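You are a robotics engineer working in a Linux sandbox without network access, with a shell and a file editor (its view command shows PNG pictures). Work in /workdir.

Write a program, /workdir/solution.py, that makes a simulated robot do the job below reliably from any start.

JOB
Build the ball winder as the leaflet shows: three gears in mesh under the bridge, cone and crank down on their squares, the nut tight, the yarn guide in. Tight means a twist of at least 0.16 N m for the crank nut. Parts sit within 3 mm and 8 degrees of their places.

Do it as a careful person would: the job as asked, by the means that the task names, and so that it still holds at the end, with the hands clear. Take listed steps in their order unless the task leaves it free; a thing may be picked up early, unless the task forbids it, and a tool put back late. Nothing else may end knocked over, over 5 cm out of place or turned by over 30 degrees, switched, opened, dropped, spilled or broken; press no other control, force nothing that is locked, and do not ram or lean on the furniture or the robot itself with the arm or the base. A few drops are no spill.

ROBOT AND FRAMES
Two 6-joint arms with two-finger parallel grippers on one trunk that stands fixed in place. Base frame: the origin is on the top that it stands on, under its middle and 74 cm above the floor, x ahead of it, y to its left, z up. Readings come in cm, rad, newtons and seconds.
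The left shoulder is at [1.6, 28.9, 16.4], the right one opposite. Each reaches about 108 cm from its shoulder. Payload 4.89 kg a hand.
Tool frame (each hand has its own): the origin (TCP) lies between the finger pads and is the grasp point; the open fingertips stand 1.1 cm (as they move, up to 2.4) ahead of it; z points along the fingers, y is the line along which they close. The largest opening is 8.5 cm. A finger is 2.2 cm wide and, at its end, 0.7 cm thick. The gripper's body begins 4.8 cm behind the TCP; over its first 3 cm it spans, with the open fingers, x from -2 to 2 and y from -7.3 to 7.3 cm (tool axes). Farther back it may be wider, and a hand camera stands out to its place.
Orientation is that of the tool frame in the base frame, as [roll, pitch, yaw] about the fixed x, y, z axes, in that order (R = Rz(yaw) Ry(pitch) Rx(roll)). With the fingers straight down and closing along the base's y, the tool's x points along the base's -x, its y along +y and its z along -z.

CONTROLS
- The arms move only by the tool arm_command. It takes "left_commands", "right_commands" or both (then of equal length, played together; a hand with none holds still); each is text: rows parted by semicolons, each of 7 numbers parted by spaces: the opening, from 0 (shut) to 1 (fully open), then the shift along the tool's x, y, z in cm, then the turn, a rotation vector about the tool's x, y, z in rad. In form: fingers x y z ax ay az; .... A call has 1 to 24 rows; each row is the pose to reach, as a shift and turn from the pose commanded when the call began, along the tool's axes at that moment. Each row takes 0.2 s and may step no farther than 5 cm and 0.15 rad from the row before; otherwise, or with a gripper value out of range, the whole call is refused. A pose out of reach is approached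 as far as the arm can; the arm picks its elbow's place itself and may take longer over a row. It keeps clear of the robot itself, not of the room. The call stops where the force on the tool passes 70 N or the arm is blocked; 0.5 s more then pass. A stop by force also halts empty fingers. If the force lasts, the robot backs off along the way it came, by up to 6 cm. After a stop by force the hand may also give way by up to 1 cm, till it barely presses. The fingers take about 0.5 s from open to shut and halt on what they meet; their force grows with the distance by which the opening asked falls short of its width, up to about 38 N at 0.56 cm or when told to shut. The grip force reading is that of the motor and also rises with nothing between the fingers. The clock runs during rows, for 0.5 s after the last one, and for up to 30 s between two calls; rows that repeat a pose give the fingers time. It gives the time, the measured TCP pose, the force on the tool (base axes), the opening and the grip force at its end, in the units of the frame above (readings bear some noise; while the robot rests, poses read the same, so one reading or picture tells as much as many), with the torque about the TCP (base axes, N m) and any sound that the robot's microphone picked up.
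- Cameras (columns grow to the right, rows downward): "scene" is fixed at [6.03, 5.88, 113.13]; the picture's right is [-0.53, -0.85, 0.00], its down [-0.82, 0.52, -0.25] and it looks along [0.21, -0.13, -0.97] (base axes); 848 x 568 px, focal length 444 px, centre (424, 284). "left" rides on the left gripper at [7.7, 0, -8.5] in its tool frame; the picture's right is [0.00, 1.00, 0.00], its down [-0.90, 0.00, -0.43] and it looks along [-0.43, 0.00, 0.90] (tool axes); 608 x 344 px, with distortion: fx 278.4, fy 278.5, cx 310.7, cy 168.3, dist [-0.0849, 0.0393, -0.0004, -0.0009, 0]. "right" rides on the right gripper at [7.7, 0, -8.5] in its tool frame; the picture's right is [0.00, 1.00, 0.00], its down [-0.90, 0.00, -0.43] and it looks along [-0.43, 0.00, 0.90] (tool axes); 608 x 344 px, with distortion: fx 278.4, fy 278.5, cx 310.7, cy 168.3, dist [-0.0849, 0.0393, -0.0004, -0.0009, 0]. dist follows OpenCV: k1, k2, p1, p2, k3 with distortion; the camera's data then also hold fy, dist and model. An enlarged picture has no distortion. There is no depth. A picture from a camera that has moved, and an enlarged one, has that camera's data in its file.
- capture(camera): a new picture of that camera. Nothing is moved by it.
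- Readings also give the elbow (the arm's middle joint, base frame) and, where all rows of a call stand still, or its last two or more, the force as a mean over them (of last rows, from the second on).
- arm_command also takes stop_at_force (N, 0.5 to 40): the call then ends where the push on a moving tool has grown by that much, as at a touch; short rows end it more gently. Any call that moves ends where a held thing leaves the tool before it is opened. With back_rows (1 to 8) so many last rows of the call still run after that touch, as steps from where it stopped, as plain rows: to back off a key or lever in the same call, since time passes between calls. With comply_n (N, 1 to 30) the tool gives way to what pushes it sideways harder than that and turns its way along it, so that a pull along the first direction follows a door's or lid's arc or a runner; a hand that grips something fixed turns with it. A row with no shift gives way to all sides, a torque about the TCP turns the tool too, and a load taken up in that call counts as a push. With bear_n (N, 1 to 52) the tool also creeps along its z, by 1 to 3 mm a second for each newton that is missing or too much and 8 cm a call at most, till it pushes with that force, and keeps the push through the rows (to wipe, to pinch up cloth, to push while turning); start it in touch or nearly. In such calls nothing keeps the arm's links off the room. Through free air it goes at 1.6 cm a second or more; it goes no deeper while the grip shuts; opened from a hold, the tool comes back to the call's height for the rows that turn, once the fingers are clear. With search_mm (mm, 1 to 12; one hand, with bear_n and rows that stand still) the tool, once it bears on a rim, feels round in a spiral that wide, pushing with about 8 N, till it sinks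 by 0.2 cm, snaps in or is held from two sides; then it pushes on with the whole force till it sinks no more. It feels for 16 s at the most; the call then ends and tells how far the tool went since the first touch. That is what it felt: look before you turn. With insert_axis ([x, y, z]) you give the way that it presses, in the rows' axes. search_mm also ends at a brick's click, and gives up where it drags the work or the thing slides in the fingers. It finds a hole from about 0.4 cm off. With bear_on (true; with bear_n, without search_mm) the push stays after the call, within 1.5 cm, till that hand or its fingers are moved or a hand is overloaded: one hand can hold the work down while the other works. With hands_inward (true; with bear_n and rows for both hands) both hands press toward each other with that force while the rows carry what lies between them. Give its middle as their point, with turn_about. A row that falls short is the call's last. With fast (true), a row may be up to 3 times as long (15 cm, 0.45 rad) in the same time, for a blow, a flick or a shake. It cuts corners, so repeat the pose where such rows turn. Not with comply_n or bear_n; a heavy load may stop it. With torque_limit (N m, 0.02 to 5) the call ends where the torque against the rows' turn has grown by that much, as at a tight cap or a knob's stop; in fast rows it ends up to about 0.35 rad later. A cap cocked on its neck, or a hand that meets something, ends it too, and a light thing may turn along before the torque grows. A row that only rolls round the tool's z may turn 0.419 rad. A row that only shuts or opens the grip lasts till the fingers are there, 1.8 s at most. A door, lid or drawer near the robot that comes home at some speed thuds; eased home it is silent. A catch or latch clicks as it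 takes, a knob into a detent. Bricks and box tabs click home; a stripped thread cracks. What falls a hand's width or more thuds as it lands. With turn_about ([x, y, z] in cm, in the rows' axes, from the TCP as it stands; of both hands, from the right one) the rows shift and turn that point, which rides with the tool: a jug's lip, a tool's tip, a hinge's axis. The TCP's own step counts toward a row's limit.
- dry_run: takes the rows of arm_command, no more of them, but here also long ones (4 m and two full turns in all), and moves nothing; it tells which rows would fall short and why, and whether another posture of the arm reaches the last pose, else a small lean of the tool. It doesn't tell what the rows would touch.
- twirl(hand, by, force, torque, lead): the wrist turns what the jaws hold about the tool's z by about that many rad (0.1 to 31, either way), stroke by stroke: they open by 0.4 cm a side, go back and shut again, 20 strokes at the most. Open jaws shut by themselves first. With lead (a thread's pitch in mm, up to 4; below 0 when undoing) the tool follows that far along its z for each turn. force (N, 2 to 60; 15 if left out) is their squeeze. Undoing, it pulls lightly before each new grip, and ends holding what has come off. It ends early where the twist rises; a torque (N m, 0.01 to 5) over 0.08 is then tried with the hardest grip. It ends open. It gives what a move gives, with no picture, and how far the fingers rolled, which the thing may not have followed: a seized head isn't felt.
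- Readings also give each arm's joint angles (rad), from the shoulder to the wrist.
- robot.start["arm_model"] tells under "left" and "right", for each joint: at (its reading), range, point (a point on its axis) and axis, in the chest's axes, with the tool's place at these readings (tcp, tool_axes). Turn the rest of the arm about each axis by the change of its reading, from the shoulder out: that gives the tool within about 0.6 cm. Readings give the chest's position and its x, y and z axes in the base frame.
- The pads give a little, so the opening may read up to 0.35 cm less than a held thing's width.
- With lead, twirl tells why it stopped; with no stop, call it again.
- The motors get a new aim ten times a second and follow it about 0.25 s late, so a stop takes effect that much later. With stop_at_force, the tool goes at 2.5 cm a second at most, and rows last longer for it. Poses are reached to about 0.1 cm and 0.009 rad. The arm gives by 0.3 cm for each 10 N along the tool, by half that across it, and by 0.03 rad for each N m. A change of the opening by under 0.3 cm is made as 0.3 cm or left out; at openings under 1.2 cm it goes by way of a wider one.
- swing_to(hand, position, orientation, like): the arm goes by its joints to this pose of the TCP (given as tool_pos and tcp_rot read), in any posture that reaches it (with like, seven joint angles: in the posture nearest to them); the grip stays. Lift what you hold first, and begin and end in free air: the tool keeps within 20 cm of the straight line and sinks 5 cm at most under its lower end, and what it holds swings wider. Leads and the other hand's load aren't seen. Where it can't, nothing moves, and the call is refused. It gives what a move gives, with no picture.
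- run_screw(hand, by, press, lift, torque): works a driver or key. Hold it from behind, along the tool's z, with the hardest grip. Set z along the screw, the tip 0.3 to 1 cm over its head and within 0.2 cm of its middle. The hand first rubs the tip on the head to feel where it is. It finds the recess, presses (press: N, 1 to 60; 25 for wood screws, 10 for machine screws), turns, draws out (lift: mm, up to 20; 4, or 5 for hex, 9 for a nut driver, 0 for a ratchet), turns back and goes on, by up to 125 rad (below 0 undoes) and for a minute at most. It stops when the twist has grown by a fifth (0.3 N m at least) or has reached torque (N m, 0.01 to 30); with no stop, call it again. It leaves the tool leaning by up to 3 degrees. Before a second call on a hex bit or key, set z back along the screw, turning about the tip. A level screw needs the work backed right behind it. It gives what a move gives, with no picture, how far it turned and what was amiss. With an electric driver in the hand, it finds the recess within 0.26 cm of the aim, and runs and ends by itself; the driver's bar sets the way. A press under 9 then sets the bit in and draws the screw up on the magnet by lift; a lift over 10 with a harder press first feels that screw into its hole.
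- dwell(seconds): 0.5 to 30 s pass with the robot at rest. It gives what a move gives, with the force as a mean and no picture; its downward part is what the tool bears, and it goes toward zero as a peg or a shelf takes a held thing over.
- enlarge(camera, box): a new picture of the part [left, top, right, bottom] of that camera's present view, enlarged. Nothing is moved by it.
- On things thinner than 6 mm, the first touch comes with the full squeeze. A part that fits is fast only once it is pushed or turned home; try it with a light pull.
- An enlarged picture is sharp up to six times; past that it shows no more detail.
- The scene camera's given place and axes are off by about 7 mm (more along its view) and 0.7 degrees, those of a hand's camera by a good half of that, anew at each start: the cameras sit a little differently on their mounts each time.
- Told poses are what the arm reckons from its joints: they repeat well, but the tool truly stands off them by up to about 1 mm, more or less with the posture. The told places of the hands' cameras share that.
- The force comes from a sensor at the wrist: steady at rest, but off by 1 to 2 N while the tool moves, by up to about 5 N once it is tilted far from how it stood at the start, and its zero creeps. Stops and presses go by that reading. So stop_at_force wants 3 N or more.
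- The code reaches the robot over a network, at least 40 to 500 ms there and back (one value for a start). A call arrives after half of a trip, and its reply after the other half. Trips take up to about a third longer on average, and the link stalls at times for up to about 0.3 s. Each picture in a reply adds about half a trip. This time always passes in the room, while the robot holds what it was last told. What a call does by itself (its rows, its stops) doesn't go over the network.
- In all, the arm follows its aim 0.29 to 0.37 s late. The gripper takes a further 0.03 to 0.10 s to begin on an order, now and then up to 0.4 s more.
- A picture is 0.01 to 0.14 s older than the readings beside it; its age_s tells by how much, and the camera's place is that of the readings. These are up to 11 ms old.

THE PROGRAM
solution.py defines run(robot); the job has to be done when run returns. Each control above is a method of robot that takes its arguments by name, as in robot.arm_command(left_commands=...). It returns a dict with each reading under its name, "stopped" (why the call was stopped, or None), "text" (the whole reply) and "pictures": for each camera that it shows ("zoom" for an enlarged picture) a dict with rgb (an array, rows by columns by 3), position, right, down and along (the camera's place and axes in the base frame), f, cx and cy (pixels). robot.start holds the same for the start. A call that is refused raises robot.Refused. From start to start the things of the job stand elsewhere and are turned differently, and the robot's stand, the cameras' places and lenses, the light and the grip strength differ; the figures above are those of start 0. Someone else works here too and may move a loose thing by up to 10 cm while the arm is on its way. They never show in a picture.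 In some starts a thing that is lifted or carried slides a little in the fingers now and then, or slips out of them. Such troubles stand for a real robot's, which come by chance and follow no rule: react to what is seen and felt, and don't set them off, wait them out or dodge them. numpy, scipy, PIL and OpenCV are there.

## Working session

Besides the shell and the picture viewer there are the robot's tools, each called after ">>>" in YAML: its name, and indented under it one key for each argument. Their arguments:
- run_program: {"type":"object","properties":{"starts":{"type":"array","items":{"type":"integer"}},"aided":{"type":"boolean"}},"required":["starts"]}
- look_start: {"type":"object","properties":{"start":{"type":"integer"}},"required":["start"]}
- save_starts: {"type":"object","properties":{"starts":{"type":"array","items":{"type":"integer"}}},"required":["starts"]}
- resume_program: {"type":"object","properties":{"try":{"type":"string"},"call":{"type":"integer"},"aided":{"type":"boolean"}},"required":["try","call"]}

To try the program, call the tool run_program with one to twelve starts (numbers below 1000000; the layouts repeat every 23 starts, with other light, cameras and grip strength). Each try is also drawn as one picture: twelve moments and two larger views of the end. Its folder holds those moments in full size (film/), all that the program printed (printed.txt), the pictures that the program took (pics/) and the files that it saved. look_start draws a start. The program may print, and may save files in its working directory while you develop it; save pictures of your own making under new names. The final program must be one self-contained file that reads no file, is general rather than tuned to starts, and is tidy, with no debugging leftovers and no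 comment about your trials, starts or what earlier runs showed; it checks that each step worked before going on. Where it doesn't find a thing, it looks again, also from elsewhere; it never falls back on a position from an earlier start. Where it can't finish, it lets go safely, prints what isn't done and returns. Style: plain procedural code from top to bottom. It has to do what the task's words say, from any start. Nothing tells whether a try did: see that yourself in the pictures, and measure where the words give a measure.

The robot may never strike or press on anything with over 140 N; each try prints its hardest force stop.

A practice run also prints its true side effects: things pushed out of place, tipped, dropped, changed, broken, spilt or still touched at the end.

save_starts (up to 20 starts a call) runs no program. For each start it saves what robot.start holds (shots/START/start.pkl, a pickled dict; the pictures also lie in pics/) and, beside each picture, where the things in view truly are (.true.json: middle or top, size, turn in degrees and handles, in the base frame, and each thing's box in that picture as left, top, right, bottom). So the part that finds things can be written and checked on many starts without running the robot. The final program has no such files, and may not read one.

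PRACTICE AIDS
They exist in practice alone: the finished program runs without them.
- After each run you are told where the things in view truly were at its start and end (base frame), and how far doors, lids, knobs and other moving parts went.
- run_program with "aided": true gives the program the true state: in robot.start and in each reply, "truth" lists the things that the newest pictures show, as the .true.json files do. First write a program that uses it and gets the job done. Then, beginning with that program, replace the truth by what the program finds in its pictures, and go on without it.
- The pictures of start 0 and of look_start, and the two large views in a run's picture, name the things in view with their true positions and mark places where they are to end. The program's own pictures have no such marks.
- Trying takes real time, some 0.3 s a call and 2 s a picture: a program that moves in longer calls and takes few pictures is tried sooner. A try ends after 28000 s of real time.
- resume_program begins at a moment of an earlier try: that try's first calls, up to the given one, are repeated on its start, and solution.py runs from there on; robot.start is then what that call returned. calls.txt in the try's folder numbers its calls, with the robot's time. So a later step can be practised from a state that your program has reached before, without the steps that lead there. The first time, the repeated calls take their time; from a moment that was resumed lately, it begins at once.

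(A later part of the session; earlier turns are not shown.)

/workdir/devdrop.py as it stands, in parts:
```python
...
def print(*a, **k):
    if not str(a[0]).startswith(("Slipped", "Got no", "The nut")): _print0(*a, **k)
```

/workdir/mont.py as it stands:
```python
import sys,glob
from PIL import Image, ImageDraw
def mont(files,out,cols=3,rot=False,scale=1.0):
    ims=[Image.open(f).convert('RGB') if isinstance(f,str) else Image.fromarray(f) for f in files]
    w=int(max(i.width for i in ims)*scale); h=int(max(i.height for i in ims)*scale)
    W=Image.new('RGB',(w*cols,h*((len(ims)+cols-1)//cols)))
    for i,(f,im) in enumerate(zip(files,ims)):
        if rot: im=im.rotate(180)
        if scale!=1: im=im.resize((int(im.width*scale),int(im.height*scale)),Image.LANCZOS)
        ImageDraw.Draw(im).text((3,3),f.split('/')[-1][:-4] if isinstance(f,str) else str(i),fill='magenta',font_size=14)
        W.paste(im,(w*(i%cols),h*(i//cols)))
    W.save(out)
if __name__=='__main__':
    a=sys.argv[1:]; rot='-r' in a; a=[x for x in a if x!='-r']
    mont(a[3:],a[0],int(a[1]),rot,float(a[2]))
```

>>> run_program:
  starts: [1049,1050,1051,1052,1053,1054,1055,1056,1057,1058,1059,1060]

```text
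start 1049: the program ran to its end; ended at 686 s after 350 calls; force stops 0; side effects: none; picture: runs/053_start1049/film.png
truly, at the start (base frame, cm): large gear middle [17.9, 26.5, 3.3], turned -1.0 degrees; small gear middle [42.4, 6.1, 3.3], turned 171.0 degrees; gear bridge middle [34.2, 2.0, 2.2], turned -90.0 degrees; winding cone middle [34.6, -19.6, 4.9], turned -134.0 degrees; yarn guide middle [28.7, -29.0, 6.5], turned -90.0 degrees; crank nut middle [18.7, -42.2, 1.4], turned -2.0 degrees; ball winder leaflet middle [58.1, -0.5, 13.3], turned -90.0 degrees
truly, at the end (base frame, cm): gear bridge middle [22.6, 3.8, 5.4], turned -89.0 degrees; winding cone middle [22.7, -2.4, 9.9], turned -145.0 degrees; yarn guide middle [22.7, -9.2, 7.7], turned 0.0 degrees
The nut holds against 0.27 N m.
The winder is built.

start 1050: the program ran to its end; ended at 757 s after 350 calls; force stops 0; side effects: none; picture: runs/053_start1050/film.png
truly, at the start (base frame, cm): large gear middle [20.6, 35.2, 3.3], turned -163.0 degrees; idler gear middle [36.5, 34.4, 2.1], turned -137.0 degrees; small gear middle [30.6, 18.9, 3.3], turned -162.0 degrees; gear bridge middle [34.2, 2.0, 2.2], turned -90.0 degrees; winding cone middle [35.5, -18.8, 4.9], turned -135.0 degrees; winder crank middle [18.7, -25.4, 3.6], turned -131.0 degrees; yarn guide middle [28.7, -29.0, 6.5], turned -90.0 degrees; crank nut middle [19.8, -34.9, 1.9], turned 35.0 degrees; ball winder leaflet middle [58.5, 2.0, 13.3], turned -90.0 degrees; winder project board middle [30.7, 2.0, 1.4], turned -90.0 degrees
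truly, at the end (base frame, cm): large gear middle [22.6, 8.2, 4.7], turned -179.0 degrees; idler gear middle [22.7, 1.8, 3.5], turned -180.0 degrees; gear bridge middle [22.7, 3.8, 5.4], turned -90.0 degrees; winding cone middle [22.7, -2.5, 9.9], turned -106.0 degrees; winder crank middle [20.2, 8.1, 8.0], turned -180.0 degrees; yarn guide middle [22.7, -9.2, 7.7], turned 0.0 degrees; crank nut middle [22.6, 8.2, 8.1], turned 79.0 degrees
Got no hold on: nut
The nut holds against 0.30 N m.
The winder is built.

start 1051: the program ran to its end; ended at 648 s after 313 calls; force stops 0; side effects: none; picture: runs/053_start1051/film.png
truly, at the start (base frame, cm): large gear middle [17.8, 22.6, 3.0], turned -175.0 degrees; idler gear middle [38.6, 39.9, 2.1], turned -176.0 degrees; small gear middle [49.0, 2.0, 3.3], turned 119.0 degrees; gear bridge middle [39.2, 2.0, 2.2], turned -90.0 degrees; winding cone middle [43.3, -18.1, 4.9], turned 139.0 degrees; winder crank middle [15.6, -8.8, 2.2], turned -27.0 degrees; yarn guide middle [33.7, -29.0, 6.5], turned -90.0 degrees; crank nut middle [24.4, -14.1, 1.9], turned -70.0 degrees; ball winder leaflet middle [63.5, 2.0, 13.3], turned -90.0 degrees; winder project board middle [35.7, 2.0, 1.4], turned -90.0 degrees; winder base middle [27.7, 2.0, 4.7], turned -90.0 degrees
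truly, at the end (base frame, cm): large gear middle [27.7, 8.2, 4.7], turned 180.0 degrees; small gear middle [27.7, -2.4, 4.7], turned 89.0 degrees; gear bridge middle [27.7, 3.8, 5.4], turned -90.0 degrees; winding cone middle [27.7, -2.4, 9.9], turned 179.0 degrees; winder crank middle [25.3, 8.2, 8.0], turned 180.0 degrees; yarn guide middle [27.7, -9.2, 7.7], turned 0.0 degrees; crank nut middle [27.7, 8.2, 8.1], turned -79.0 degrees
The nut holds against 0.43 N m.
The winder is built.

start 1052: the program ran to its end; ended at 776 s after 380 calls; force stops 0; side effects: none; picture: runs/053_start1052/film.png
truly, at the start (base frame, cm): large gear middle [20.4, 33.7, 3.3], turned -139.0 degrees; idler gear middle [35.2, 27.0, 2.1], turned 98.0 degrees; small gear middle [31.9, 17.9, 3.3], turned -87.0 degrees; gear bridge middle [34.2, 2.0, 2.2], turned -90.0 degrees; winding cone middle [35.6, -20.1, 4.9], turned -152.0 degrees; winder crank middle [9.9, -20.1, 2.2], turned -67.0 degrees; yarn guide middle [28.7, -29.0, 6.5], turned -90.0 degrees; crank nut middle [25.9, -37.4, 1.9], turned 85.0 degrees; ball winder leaflet middle [58.5, 2.0, 13.3], turned -90.0 degrees
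truly, at the end (base frame, cm): large gear middle [22.5, 8.2, 4.7], turned -176.0 degrees; idler gear middle [22.5, 1.9, 3.5], turned 33.0 degrees; gear bridge middle [22.5, 3.9, 5.4], turned -89.0 degrees; winding cone middle [22.7, -2.4, 9.9], turned -107.0 degrees; winder crank middle [20.2, 8.1, 8.0], turned -177.0 degrees; yarn guide middle [22.7, -9.2, 7.7], turned 0.0 degrees; crank nut middle [22.5, 8.2, 8.1], turned 125.0 degrees
The nut holds against 0.28 N m.
Slipped from the fingers: guide
The winder is built.

start 1053: the program ran to its end; ended at 650 s after 339 calls; force stops 0; side effects: none; picture: runs/053_start1053/film.png
truly, at the start (base frame, cm): large gear middle [28.3, 38.9, 3.3], turned -74.0 degrees; idler gear middle [43.0, 29.7, 2.1], turned -81.0 degrees; small gear middle [47.5, -2.6, 3.3], turned 27.0 degrees; gear bridge middle [39.2, 2.0, 2.2], turned -90.0 degrees; winding cone middle [42.5, -17.1, 4.9], turned -153.0 degrees; winder crank middle [28.1, -39.6, 3.1], turned 87.0 degrees; yarn guide middle [33.7, -29.0, 6.5], turned -90.0 degrees; crank nut middle [29.4, -27.2, 1.9], turned -104.0 degrees; ball winder leaflet middle [63.5, 2.0, 13.3], turned -90.0 degrees; winder project board middle [35.7, 2.0, 1.4], turned -90.0 degrees; winder base middle [27.7, 2.0, 4.7], turned -90.0 degrees
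truly, at the end (base frame, cm): large gear middle [27.5, 8.2, 4.7], turned -89.0 degrees; idler gear middle [27.6, 1.8, 3.5], turned -119.0 degrees; small gear middle [27.6, -2.4, 4.7], turned 89.0 degrees; gear bridge middle [27.5, 3.8, 5.4], turned -90.0 degrees; winding cone middle [27.7, -2.4, 9.9], turned 179.0 degrees; winder crank middle [25.1, 8.2, 8.0], turned -180.0 degrees; yarn guide middle [27.7, -9.2, 7.7], turned -180.0 degrees; crank nut middle [27.5, 8.2, 8.1], turned -80.0 degrees
The nut holds against 0.40 N m.
The winder is built.

start 1054: the program ran to its end; ended at 861 s after 436 calls; force stops 0; side effects: none; picture: runs/053_start1054/film.png
truly, at the start (base frame, cm): large gear middle [20.7, 37.9, 3.3], turned -131.0 degrees; idler gear middle [31.6, 31.6, 2.1], turned 17.0 degrees; small gear middle [41.5, 13.1, 3.3], turned -95.0 degrees; gear bridge middle [34.2, 2.0, 2.2], turned -90.0 degrees; winding cone middle [35.0, -17.6, 4.9], turned -97.0 degrees; winder crank middle [20.0, -19.8, 3.4], turned 2.0 degrees; yarn guide middle [28.7, -29.0, 6.5], turned -90.0 degrees; crank nut middle [23.6, -28.3, 1.9], turned 56.0 degrees; ball winder leaflet middle [58.5, 2.0, 13.3], turned -90.0 degrees; winder project board middle [30.7, 2.0, 1.4], turned -90.0 degrees; winder base middle [22.7, 2.0, 4.7], turned -90.0 degrees
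truly, at the end (base frame, cm): large gear middle [22.7, 8.2, 4.7], turned -180.0 degrees; idler gear middle [22.6, 1.8, 3.5], turned -19.0 degrees; small gear middle [22.7, -2.4, 4.7], turned -164.0 degrees; gear bridge middle [22.6, 3.8, 5.4], turned -90.0 degrees; winding cone middle [22.7, -2.5, 9.9], turned -74.0 degrees; winder crank middle [20.3, 8.1, 8.0], turned 180.0 degrees; yarn guide middle [22.7, -9.2, 7.7], turned 1.0 degrees; crank nut middle [22.6, 8.2, 8.1], turned -56.0 degrees
Slipped from the fingers: large
Got no hold on: nut
Got no hold on: nut
The nut holds against 0.40 N m.
The winder is built.

start 1055: the program ran to its end; ended at 692 s after 366 calls; force stops 0; side effects: none; picture: runs/053_start1055/film.png
truly, at the start (base frame, cm): large gear middle [22.5, 39.7, 3.3], turned -90.0 degrees; small gear middle [42.1, 12.0, 3.3], turned 170.0 degrees; gear bridge middle [34.2, 2.0, 2.2], turned -90.0 degrees; winding cone middle [29.8, -16.9, 4.9], turned 99.0 degrees; winder crank middle [12.9, 0.5, 2.7], turned 103.0 degrees; yarn guide middle [28.7, -29.0, 6.5], turned -90.0 degrees; crank nut middle [16.5, -34.1, 1.9], turned 158.0 degrees; ball winder leaflet middle [58.5, 2.0, 13.3], turned -90.0 degrees; winder project board middle [30.7, 2.0, 1.4], turned -90.0 degrees
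truly, at the end (base frame, cm): small gear middle [22.8, -2.6, 4.7], turned 127.0 degrees; gear bridge middle [22.8, 3.7, 5.4], turned -90.0 degrees; winding cone middle [22.8, -2.6, 9.9], turned 127.0 degrees; yarn guide middle [22.8, -9.4, 7.7], turned 0.0 degrees
The nut holds against 0.47 N m.
The winder is built.

start 1056: the program ran to its end; ended at 826 s after 365 calls; force stops 0; side effects: none; picture: runs/053_start1056/film.png
truly, at the start (base frame, cm): large gear middle [11.9, -4.3, 2.9], turned 83.0 degrees; small gear middle [33.4, 21.7, 3.3], turned -6.0 degrees; gear bridge middle [34.2, 2.0, 2.2], turned -90.0 degrees; winding cone middle [28.7, -19.0, 4.9], turned -90.0 degrees; yarn guide middle [28.7, -29.0, 6.5], turned -90.0 degrees; crank nut middle [24.7, -29.7, 1.9], turned 73.0 degrees; ball winder leaflet middle [58.5, 2.0, 13.3], turned -90.0 degrees; winder project board middle [30.7, 2.0, 1.4], turned -90.0 degrees; winder base middle [22.7, 2.0, 4.7], turned -90.0 degrees
truly, at the end (base frame, cm): large gear middle [22.5, 8.2, 4.7], turned 0.0 degrees; idler gear middle [22.6, 1.8, 3.5], turned 1.0 degrees; gear bridge middle [22.5, 3.8, 5.4], turned -89.0 degrees; winding cone middle [22.7, -2.4, 9.9], turned -54.0 degrees; winder crank middle [20.1, 8.2, 8.0], turned -180.0 degrees; yarn guide middle [22.7, -9.2, 7.7], turned 1.0 degrees; crank nut middle [22.5, 8.2, 8.1], turned -123.0 degrees
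The nut holds against 0.43 N m.
The winder is built.

start 1057: the program ran to its end; ended at 668 s after 355 calls; force stops 0; side effects: none; picture: runs/053_start1057/film.png
truly, at the start (base frame, cm): large gear middle [16.0, 25.0, 2.9], turned -30.0 degrees; idler gear middle [36.8, 30.0, 2.1], turned 37.0 degrees; small gear middle [40.7, 13.5, 3.3], turned -34.0 degrees; gear bridge middle [39.2, -3.0, 2.2], turned -90.0 degrees; winding cone middle [33.7, -24.0, 4.9], turned -90.0 degrees; winder crank middle [18.0, -28.5, 2.8], turned -20.0 degrees; yarn guide middle [33.7, -34.0, 6.5], turned -90.0 degrees; crank nut middle [28.6, -41.4, 1.9], turned -66.0 degrees; ball winder leaflet middle [63.5, -3.0, 13.3], turned -90.0 degrees; winder project board middle [35.7, -3.0, 1.4], turned -90.0 degrees; winder base middle [27.7, -3.0, 4.7], turned -90.0 degrees
truly, at the end (base frame, cm): large gear middle [27.6, 3.2, 4.7], turned 0.0 degrees; idler gear middle [27.6, -3.1, 3.5], turned -40.0 degrees; small gear middle [27.7, -7.4, 4.7], turned -90.0 degrees; gear bridge middle [27.6, -1.2, 5.4], turned -90.0 degrees; winding cone middle [27.7, -7.5, 9.9], turned -90.0 degrees; winder crank middle [25.2, 3.2, 8.0], turned 180.0 degrees; yarn guide middle [27.7, -14.2, 7.7], turned 1.0 degrees; crank nut middle [27.6, 3.2, 8.1], turned -34.0 degrees
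The nut holds against 0.33 N m.
The winder is built.

start 1058: the program ran to its end; ended at 748 s after 374 calls; force stops 0; side effects: none; picture: runs/053_start1058/film.png
truly, at the start (base frame, cm): large gear middle [16.7, 22.2, 2.9], turned -145.0 degrees; idler gear middle [36.9, 32.2, 2.1], turned 68.0 degrees; small gear middle [38.9, 14.9, 3.3], turned -53.0 degrees; gear bridge middle [39.2, -2.9, 2.2], turned -90.0 degrees; winding cone middle [45.6, -21.3, 4.9], turned -108.0 degrees; yarn guide middle [33.7, -34.0, 6.5], turned -90.0 degrees; crank nut middle [11.9, -3.3, 1.0], turned -32.0 degrees; ball winder leaflet middle [63.5, -3.0, 13.3], turned -90.0 degrees; winder project board middle [35.7, -3.0, 1.4], turned -90.0 degrees; winder base middle [27.7, -3.0, 4.7], turned -90.0 degrees
truly, at the end (base frame, cm): gear bridge middle [27.7, -1.2, 5.4], turned -90.0 degrees; winding cone middle [27.7, -7.5, 9.9], turned -90.0 degrees; winder crank middle [25.2, 3.2, 8.0], turned 180.0 degrees; yarn guide middle [27.7, -14.2, 7.7], turned 0.0 degrees
The nut holds against 0.34 N m.
The winder is built.

start 1059: the program ran to its end; ended at 706 s after 344 calls; force stops 0; side effects: none; picture: runs/053_start1059/film.png
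truly, at the start (base frame, cm): large gear middle [23.3, 23.1, 3.3], turned -158.0 degrees; idler gear middle [34.2, 34.5, 2.1], turned -52.0 degrees; small gear middle [40.3, 3.4, 3.3], turned -161.0 degrees; gear bridge middle [34.2, -3.0, 2.2], turned -90.0 degrees; winding cone middle [33.6, -21.2, 4.9], turned -78.0 degrees; winder crank middle [11.8, -7.8, 2.2], turned 62.0 degrees; yarn guide middle [28.7, -34.0, 6.5], turned -90.0 degrees; crank nut middle [23.7, -32.0, 1.9], turned 77.0 degrees; ball winder leaflet middle [58.5, -3.0, 13.3], turned -90.0 degrees; winder project board middle [30.7, -3.0, 1.4], turned -90.0 degrees
truly, at the end (base frame, cm): large gear middle [22.5, 3.1, 4.7], turned -179.0 degrees; idler gear middle [22.6, -3.2, 3.5], turned -99.0 degrees; small gear middle [22.6, -7.5, 4.7], turned 165.0 degrees; gear bridge middle [22.5, -1.2, 5.4], turned -89.0 degrees; winding cone middle [22.6, -7.5, 9.9], turned -105.0 degrees; winder crank middle [20.1, 3.1, 8.0], turned -180.0 degrees; yarn guide middle [22.7, -14.2, 7.7], turned 2.0 degrees; crank nut middle [22.5, 3.2, 8.1], turned 80.0 degrees
The nut holds against 0.44 N m.
The winder is built.

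start 1060: the program ran to its end; ended at 684 s after 319 calls; force stops 0; side effects: none; picture: runs/053_start1060/film.png
truly, at the start (base frame, cm): large gear middle [12.1, 27.9, 2.9], turned -152.0 degrees; idler gear middle [31.2, 30.1, 2.1], turned -28.0 degrees; small gear middle [42.9, 3.3, 3.3], turned 25.0 degrees; gear bridge middle [34.2, 2.0, 2.2], turned -90.0 degrees; winding cone middle [31.5, -20.0, 4.9], turned -54.0 degrees; winder crank middle [12.5, -23.6, 2.8], turned -135.0 degrees; yarn guide middle [28.7, -29.0, 6.5], turned -90.0 degrees; crank nut middle [13.0, -17.0, 1.0], turned -61.0 degrees; ball winder leaflet middle [58.2, 1.2, 13.3], turned -89.0 degrees; winder project board middle [30.7, 2.0, 1.4], turned -90.0 degrees
truly, at the end (base frame, cm): large gear middle [22.6, 8.2, 4.7], turned -89.0 degrees; idler gear middle [22.6, 1.9, 3.5], turned -100.0 degrees; small gear middle [22.7, -2.4, 4.7], turned 20.0 degrees; gear bridge middle [22.7, 3.9, 5.4], turned -90.0 degrees; winding cone middle [22.7, -2.4, 9.9], turned -69.0 degrees; winder crank middle [20.3, 8.2, 8.0], turned -180.0 degrees; yarn guide middle [22.7, -9.2, 7.7], turned -180.0 degrees; crank nut middle [22.6, 8.2, 8.1], turned -33.0 degrees
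The nut holds against 0.38 N m.
Not yet seen to sit right: guide
The winder is built.
```

```bash
cd /workdir; cat endm.py; python3 endm.py 053; ls runs/053_start1049/film; ls runs/053_start1049
```

```text
import sys,glob
from mont import mont
from PIL import Image, ImageDraw
import numpy as np
fs=[]
for d in sorted(glob.glob('runs/%s_start*'%sys.argv[1])):
    z=sorted(glob.glob(d+'/pics/*_zoom.png'),key=lambda f:int(f.split('/')[-1].split('_')[0]))
    im=Image.open(z[-2]).convert('RGB').rotate(180); ImageDraw.Draw(im).text((30,3),d.split('start')[1],fill='red',font_size=26); fs.append(np.array(im))
mont(fs,'v/a.png',3,False,0.8)
00_0s.png
01_24s.png
02_67s.png
03_84s.png
04_107s.png
05_140s.png
06_181s.png
07_226s.png
08_286s.png
09_373s.png
10_554s.png
11_686s.png
calls.txt
film
film.png
pics
printed.txt
solution.py
```

View /workdir/v/a.png

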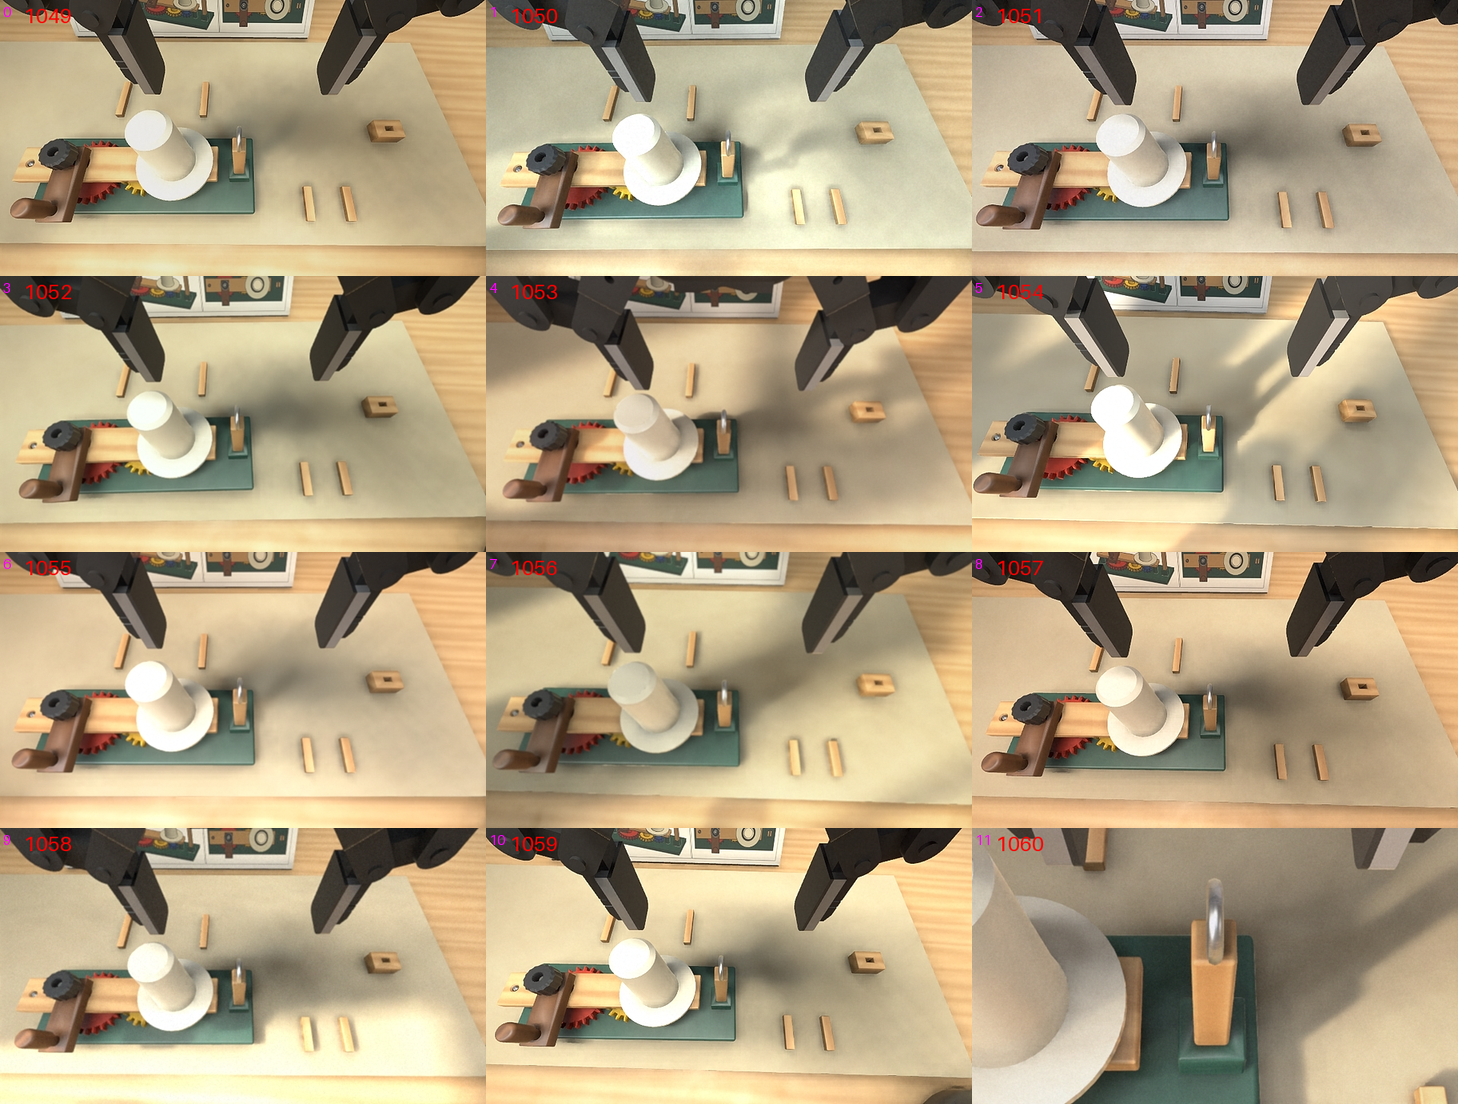

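```bash
cd /workdir; grep -E "Slipped|no hold|Didn't|Not yet" runs/05[23]_start*/printed.txt; grep -h "nut holds" runs/05[23]_start*/printed.txt | sort | sed -n '1p;$p'; grep -n -E "Not yet seen|Got no hold|Slipped from" solution.py; n=$(grep -n "Not yet seen" solution.py | head -1 | cut -d: -f1); sed -n "$((n-45)),$((n+25))p" solution.py
```

```text
runs/052_start1038/printed.txt:Not yet seen to sit right: nut
runs/052_start1046/printed.txt:Not yet seen to sit right: guide
runs/052_start1047/printed.txt:Slipped from the fingers: large
runs/052_start1047/printed.txt:Slipped from the fingers: bridge
runs/052_start1048/printed.txt:Not yet seen to sit right: crank
runs/052_start1048/printed.txt:Not yet seen to sit right: guide
runs/053_start1050/printed.txt:Got no hold on: nut
runs/053_start1052/printed.txt:Slipped from the fingers: guide
runs/053_start1054/printed.txt:Slipped from the fingers: large
runs/053_start1054/printed.txt:Got no hold on: nut
runs/053_start1054/printed.txt:Got no hold on: nut
runs/053_start1060/printed.txt:Not yet seen to sit right: guide
The nut holds against 0.26 N m.
The nut holds against 0.48 N m.
1400:    print("Got no hold on:", name)
1414:    print("Slipped from the fingers:", name)
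1704:            print("Not yet seen to sit right:", name)
    T = cell["at"][name]
    seat = nearest_seat(cell, name, T) @ shift(0, 0, THREAD_END - THREAD_START if name == "nut" else 0)
    off = np.abs(to_vector(inv(seat) @ T))
    turned = name != "large" and off[5] > np.radians(9)
    return off[:2].max() < 0.27 and off[2] < slack and np.linalg.norm(off[3:5]) < np.radians(7) and not turned


def sits_right(cell, hand, name):
    """Look at the part just let go of, and tell whether it is on its seat."""
    move(cell, hand, [cell["aim"][hand] @ shift(0, 0, -2)], WIDEST)
    wide = [take(cell, hand)]
    follow_base(cell, wide)
    if name == "nut":
        follow_crank(cell, wide)
    shots = [take(cell, hand, name, cell["at"][name])]
    support, cell["at"][name] = refined(name, cell["at"][name], shots, sight_blocks(cell, shots, name))
    return support > SUPPORT[name] and is_seated(cell, name)


def do_step(cell, name):
    """Find the part, take it (anew from the board, where the first grip won't do) and fit it."""
    misses = 0
    for _ in range(14):
        if name in MATES:
            follow_gear(cell, MATES[name])
        shots = look_for(cell, name)
        if shots is None:
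            return False
        plan = close_in(cell, name, shots, misses > 0)
        if plan and np.hypot(*(nearest_seat(cell, name, cell["at"][name]) - cell["at"][name])[:2, 3]) < 1.5:
            follow_base(cell, [take(cell, plan["hand"])])
        if name != "nut" and is_seated(cell, name):
            return True
        on_thread = name == "nut" and is_seated(cell, name, 1.0)
        if plan is None or not take_hold(cell, name, plan):
            misses += 1
            if misses % 2 == 0:
                nudge(cell, name)
            continue
        hand, misses = plan["hand"], 0
        if on_thread or (lift(cell, name, plan) and plan["direct"] and fit_part(cell, name, plan)):
            firm = name != "nut" or tighten(cell, hand)
            let_go(cell, hand, plan["width"] + (1.3 if name == "nut" else 0.9))
            if sits_right(cell, hand, name) and firm:
                return True
            print("Not yet seen to sit right:", name)
        elif hand in cell["held"]:
            put_down(cell, name, plan)
    return False


# ---------------------------------------------------------------- the job

def new_cell(robot):
    """All that the program knows: readings, where things are, what the hands hold, and which steps are done."""
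    cell = dict(robot=robot, now=robot.start, moved=False, lost=False, at={}, held={}, done=[], tried=[], rested=[],
                arm={hand: read_arm(robot.start, hand) for hand in HANDS},
                mount={hand: np.eye(4) for hand in HANDS}, width={hand: WIDEST for hand in HANDS})
    cell["aim"], cell["furniture"] = {hand: tool_pose(cell, hand) for hand in HANDS}, furniture(cell)
    cell["parked"] = {hand: balls_of(arm, joints_for(arm, parking(hand))) for hand, arm in cell["arm"].items()}
    return cell


def find_things(cell):
    """Look over the table, measure the winder's base and the cameras, and note where the parts seem to lie."""
    for hand in HANDS:
        move(cell, hand, [shift(0, 0, max(0, 35 - cell["aim"][hand][2, 3])) @ cell["aim"][hand]])
    for sweep in range(4):
        cell["at"] = {}
        wide = [shot for hand in HANDS for shot in survey(cell, hand, sweep)]
        places = [T for merit, T in sightings(cell, "base", wide) if merit > 0.1]
```

```bash
cd /workdir; python3 - <<'E'
import glob, numpy as np
from mont import mont
from PIL import Image, ImageDraw
fs=[]
for d in ['052_start1046','052_start1048','053_start1060','053_start1052']:
    z=sorted(glob.glob('runs/'+d+'/pics/*_zoom.png'),key=lambda f:int(f.split('/')[-1].split('_')[0]))
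    for f in z[-12:]:
        im=Image.open(f).convert('RGB').rotate(180).resize((608,344)); ImageDraw.Draw(im).text((40,3),d[-4:]+' '+f.split('/')[-1][:3],fill='red',font_size=34); fs.append(np.array(im))
mont(fs,'v/a.png',6,False,0.5)
E
grep -c . runs/053_start1060/calls.txt; grep -i -h -E "thud|sound" runs/05[23]_start*/calls.txt | head
```

```text
319
```

View /workdir/v/a.png

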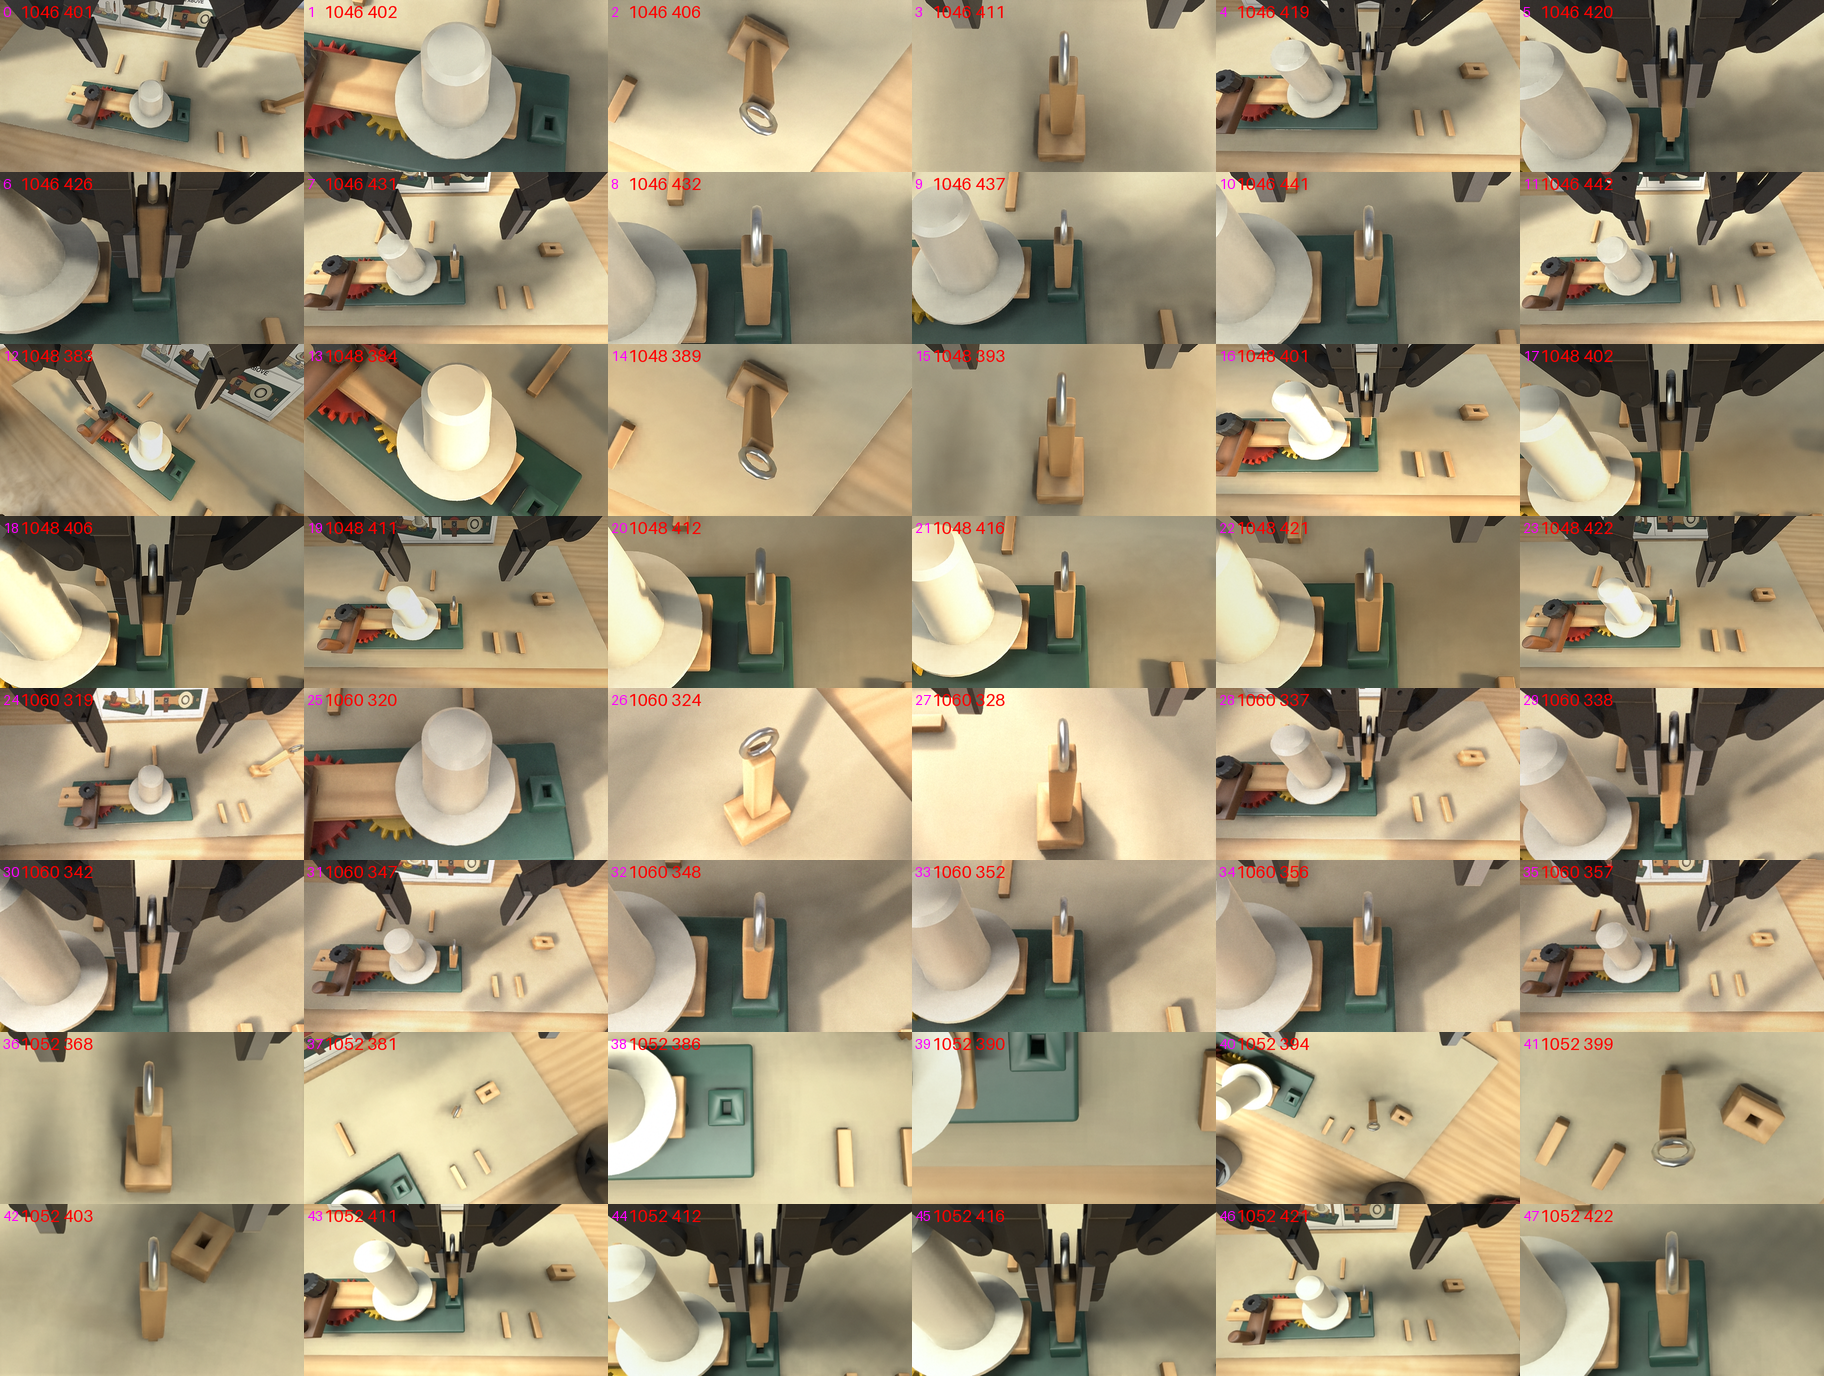

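```bash
cd /workdir; for d in 052_start1038 052_start1048 053_start1050 053_start1054; do echo "== $d"; grep -n -E "twirl" runs/$d/calls.txt | cut -c1-110 | head -8; done; sed -n 1,6p runs/053_start1050/calls.txt | cut -c1-160
python3 - <<'E'
import glob, re, numpy as np
from mont import mont
from PIL import Image, ImageDraw
def rows(d):
    L=open('runs/'+d+'/calls.txt').read().splitlines()
    return L
fs=[]
for d,back,fwd in [('052_start1038',2,10),('052_start1048',12,0),('053_start1050',12,0),('053_start1054',18,0)]:
    L=rows(d)
    t=[i for i,l in enumerate(L) if 'twirl' in l][0]
    k=sum(('enlarge' in l) for l in L[:t])
    z=sorted(glob.glob('runs/'+d+'/pics/*_zoom.png'),key=lambda f:int(f.split('/')[-1].split('_')[0]))
    print(d,t,k,len(z),sum('enlarge' in l for l in L))
    for f in z[k-back:k+fwd]:
        im=Image.open(f).convert('RGB').rotate(180).resize((608,344)); ImageDraw.Draw(im).text((50,3),d[-4:]+' '+f.split('/')[-1][:3],fill='red',font_size=34); fs.append(np.array(im))
mont(fs,'v/a.png',6,False,0.5)
E
```

```text
== 052_start1038
270:270 472.5 s twirl
273:273 534.5 s twirl
276:276 569.4 s twirl
307:307 618.4 s twirl
== 052_start1048
280:280 504.0 s twirl
283:283 565.7 s twirl
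294:294 611.0 s twirl
== 053_start1050
268:268 531.8 s twirl
271:271 596.1 s twirl
274:274 632.5 s twirl
== 053_start1054
346:346 633.3 s twirl
349:349 697.5 s twirl
360:360 746.5 s twirl
1 1.1 s arm_command
2 2.4 s arm_command
3 2.8 s dry_run
4 4.7 s arm_command
5 5.0 s dry_run
6 6.8 s arm_command
052_start1038 269 60 88 88
052_start1048 279 61 82 82
053_start1050 267 60 78 78
053_start1054 345 70 88 88
```

View /workdir/v/a.png

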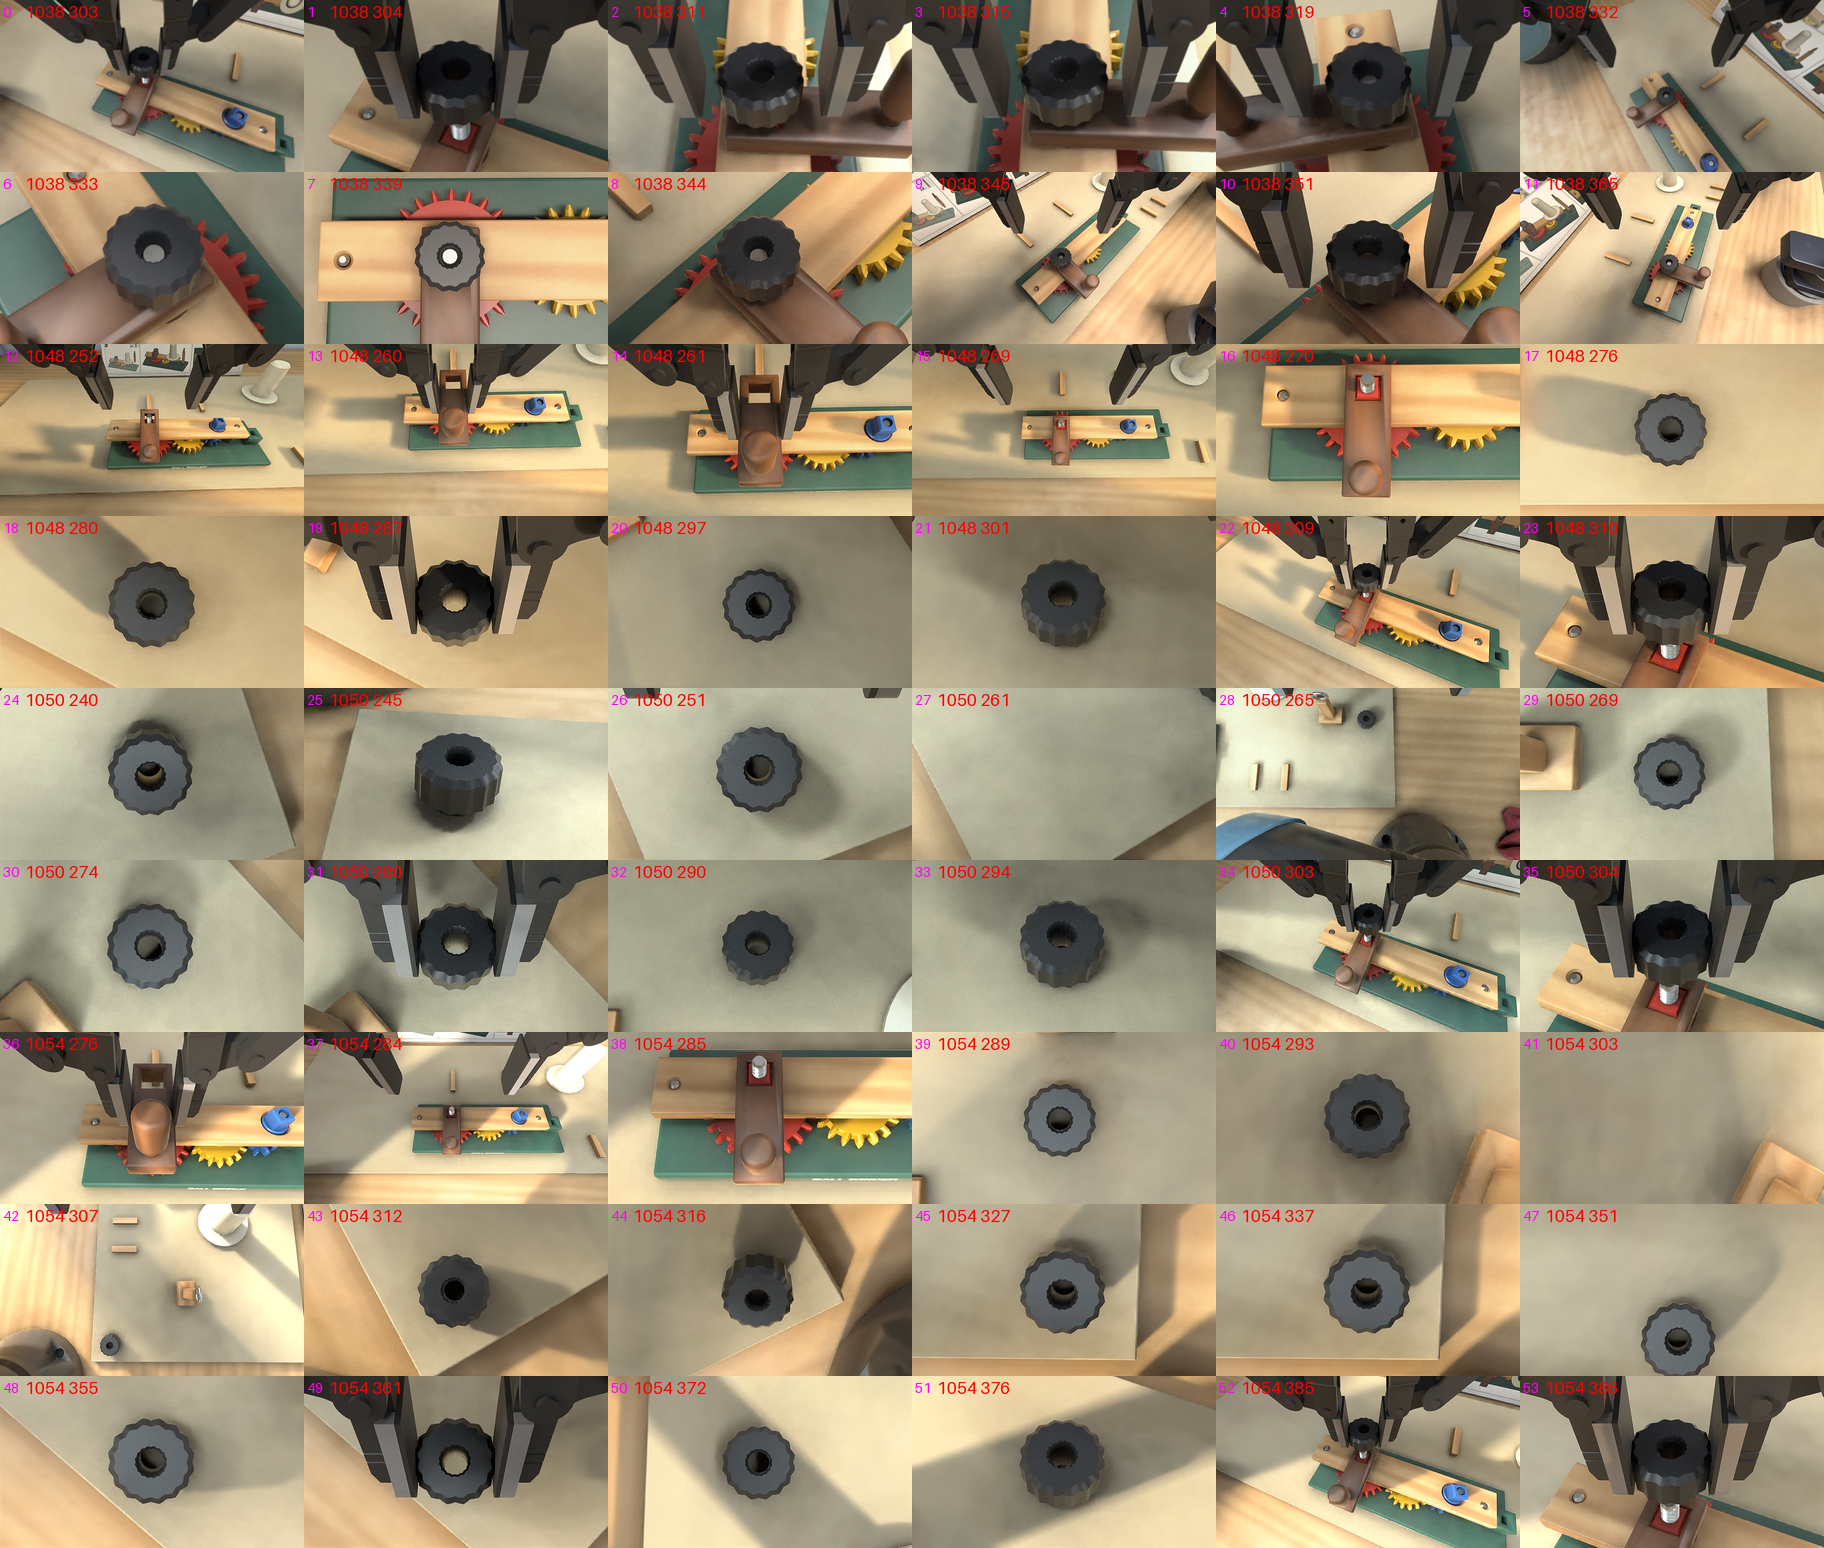

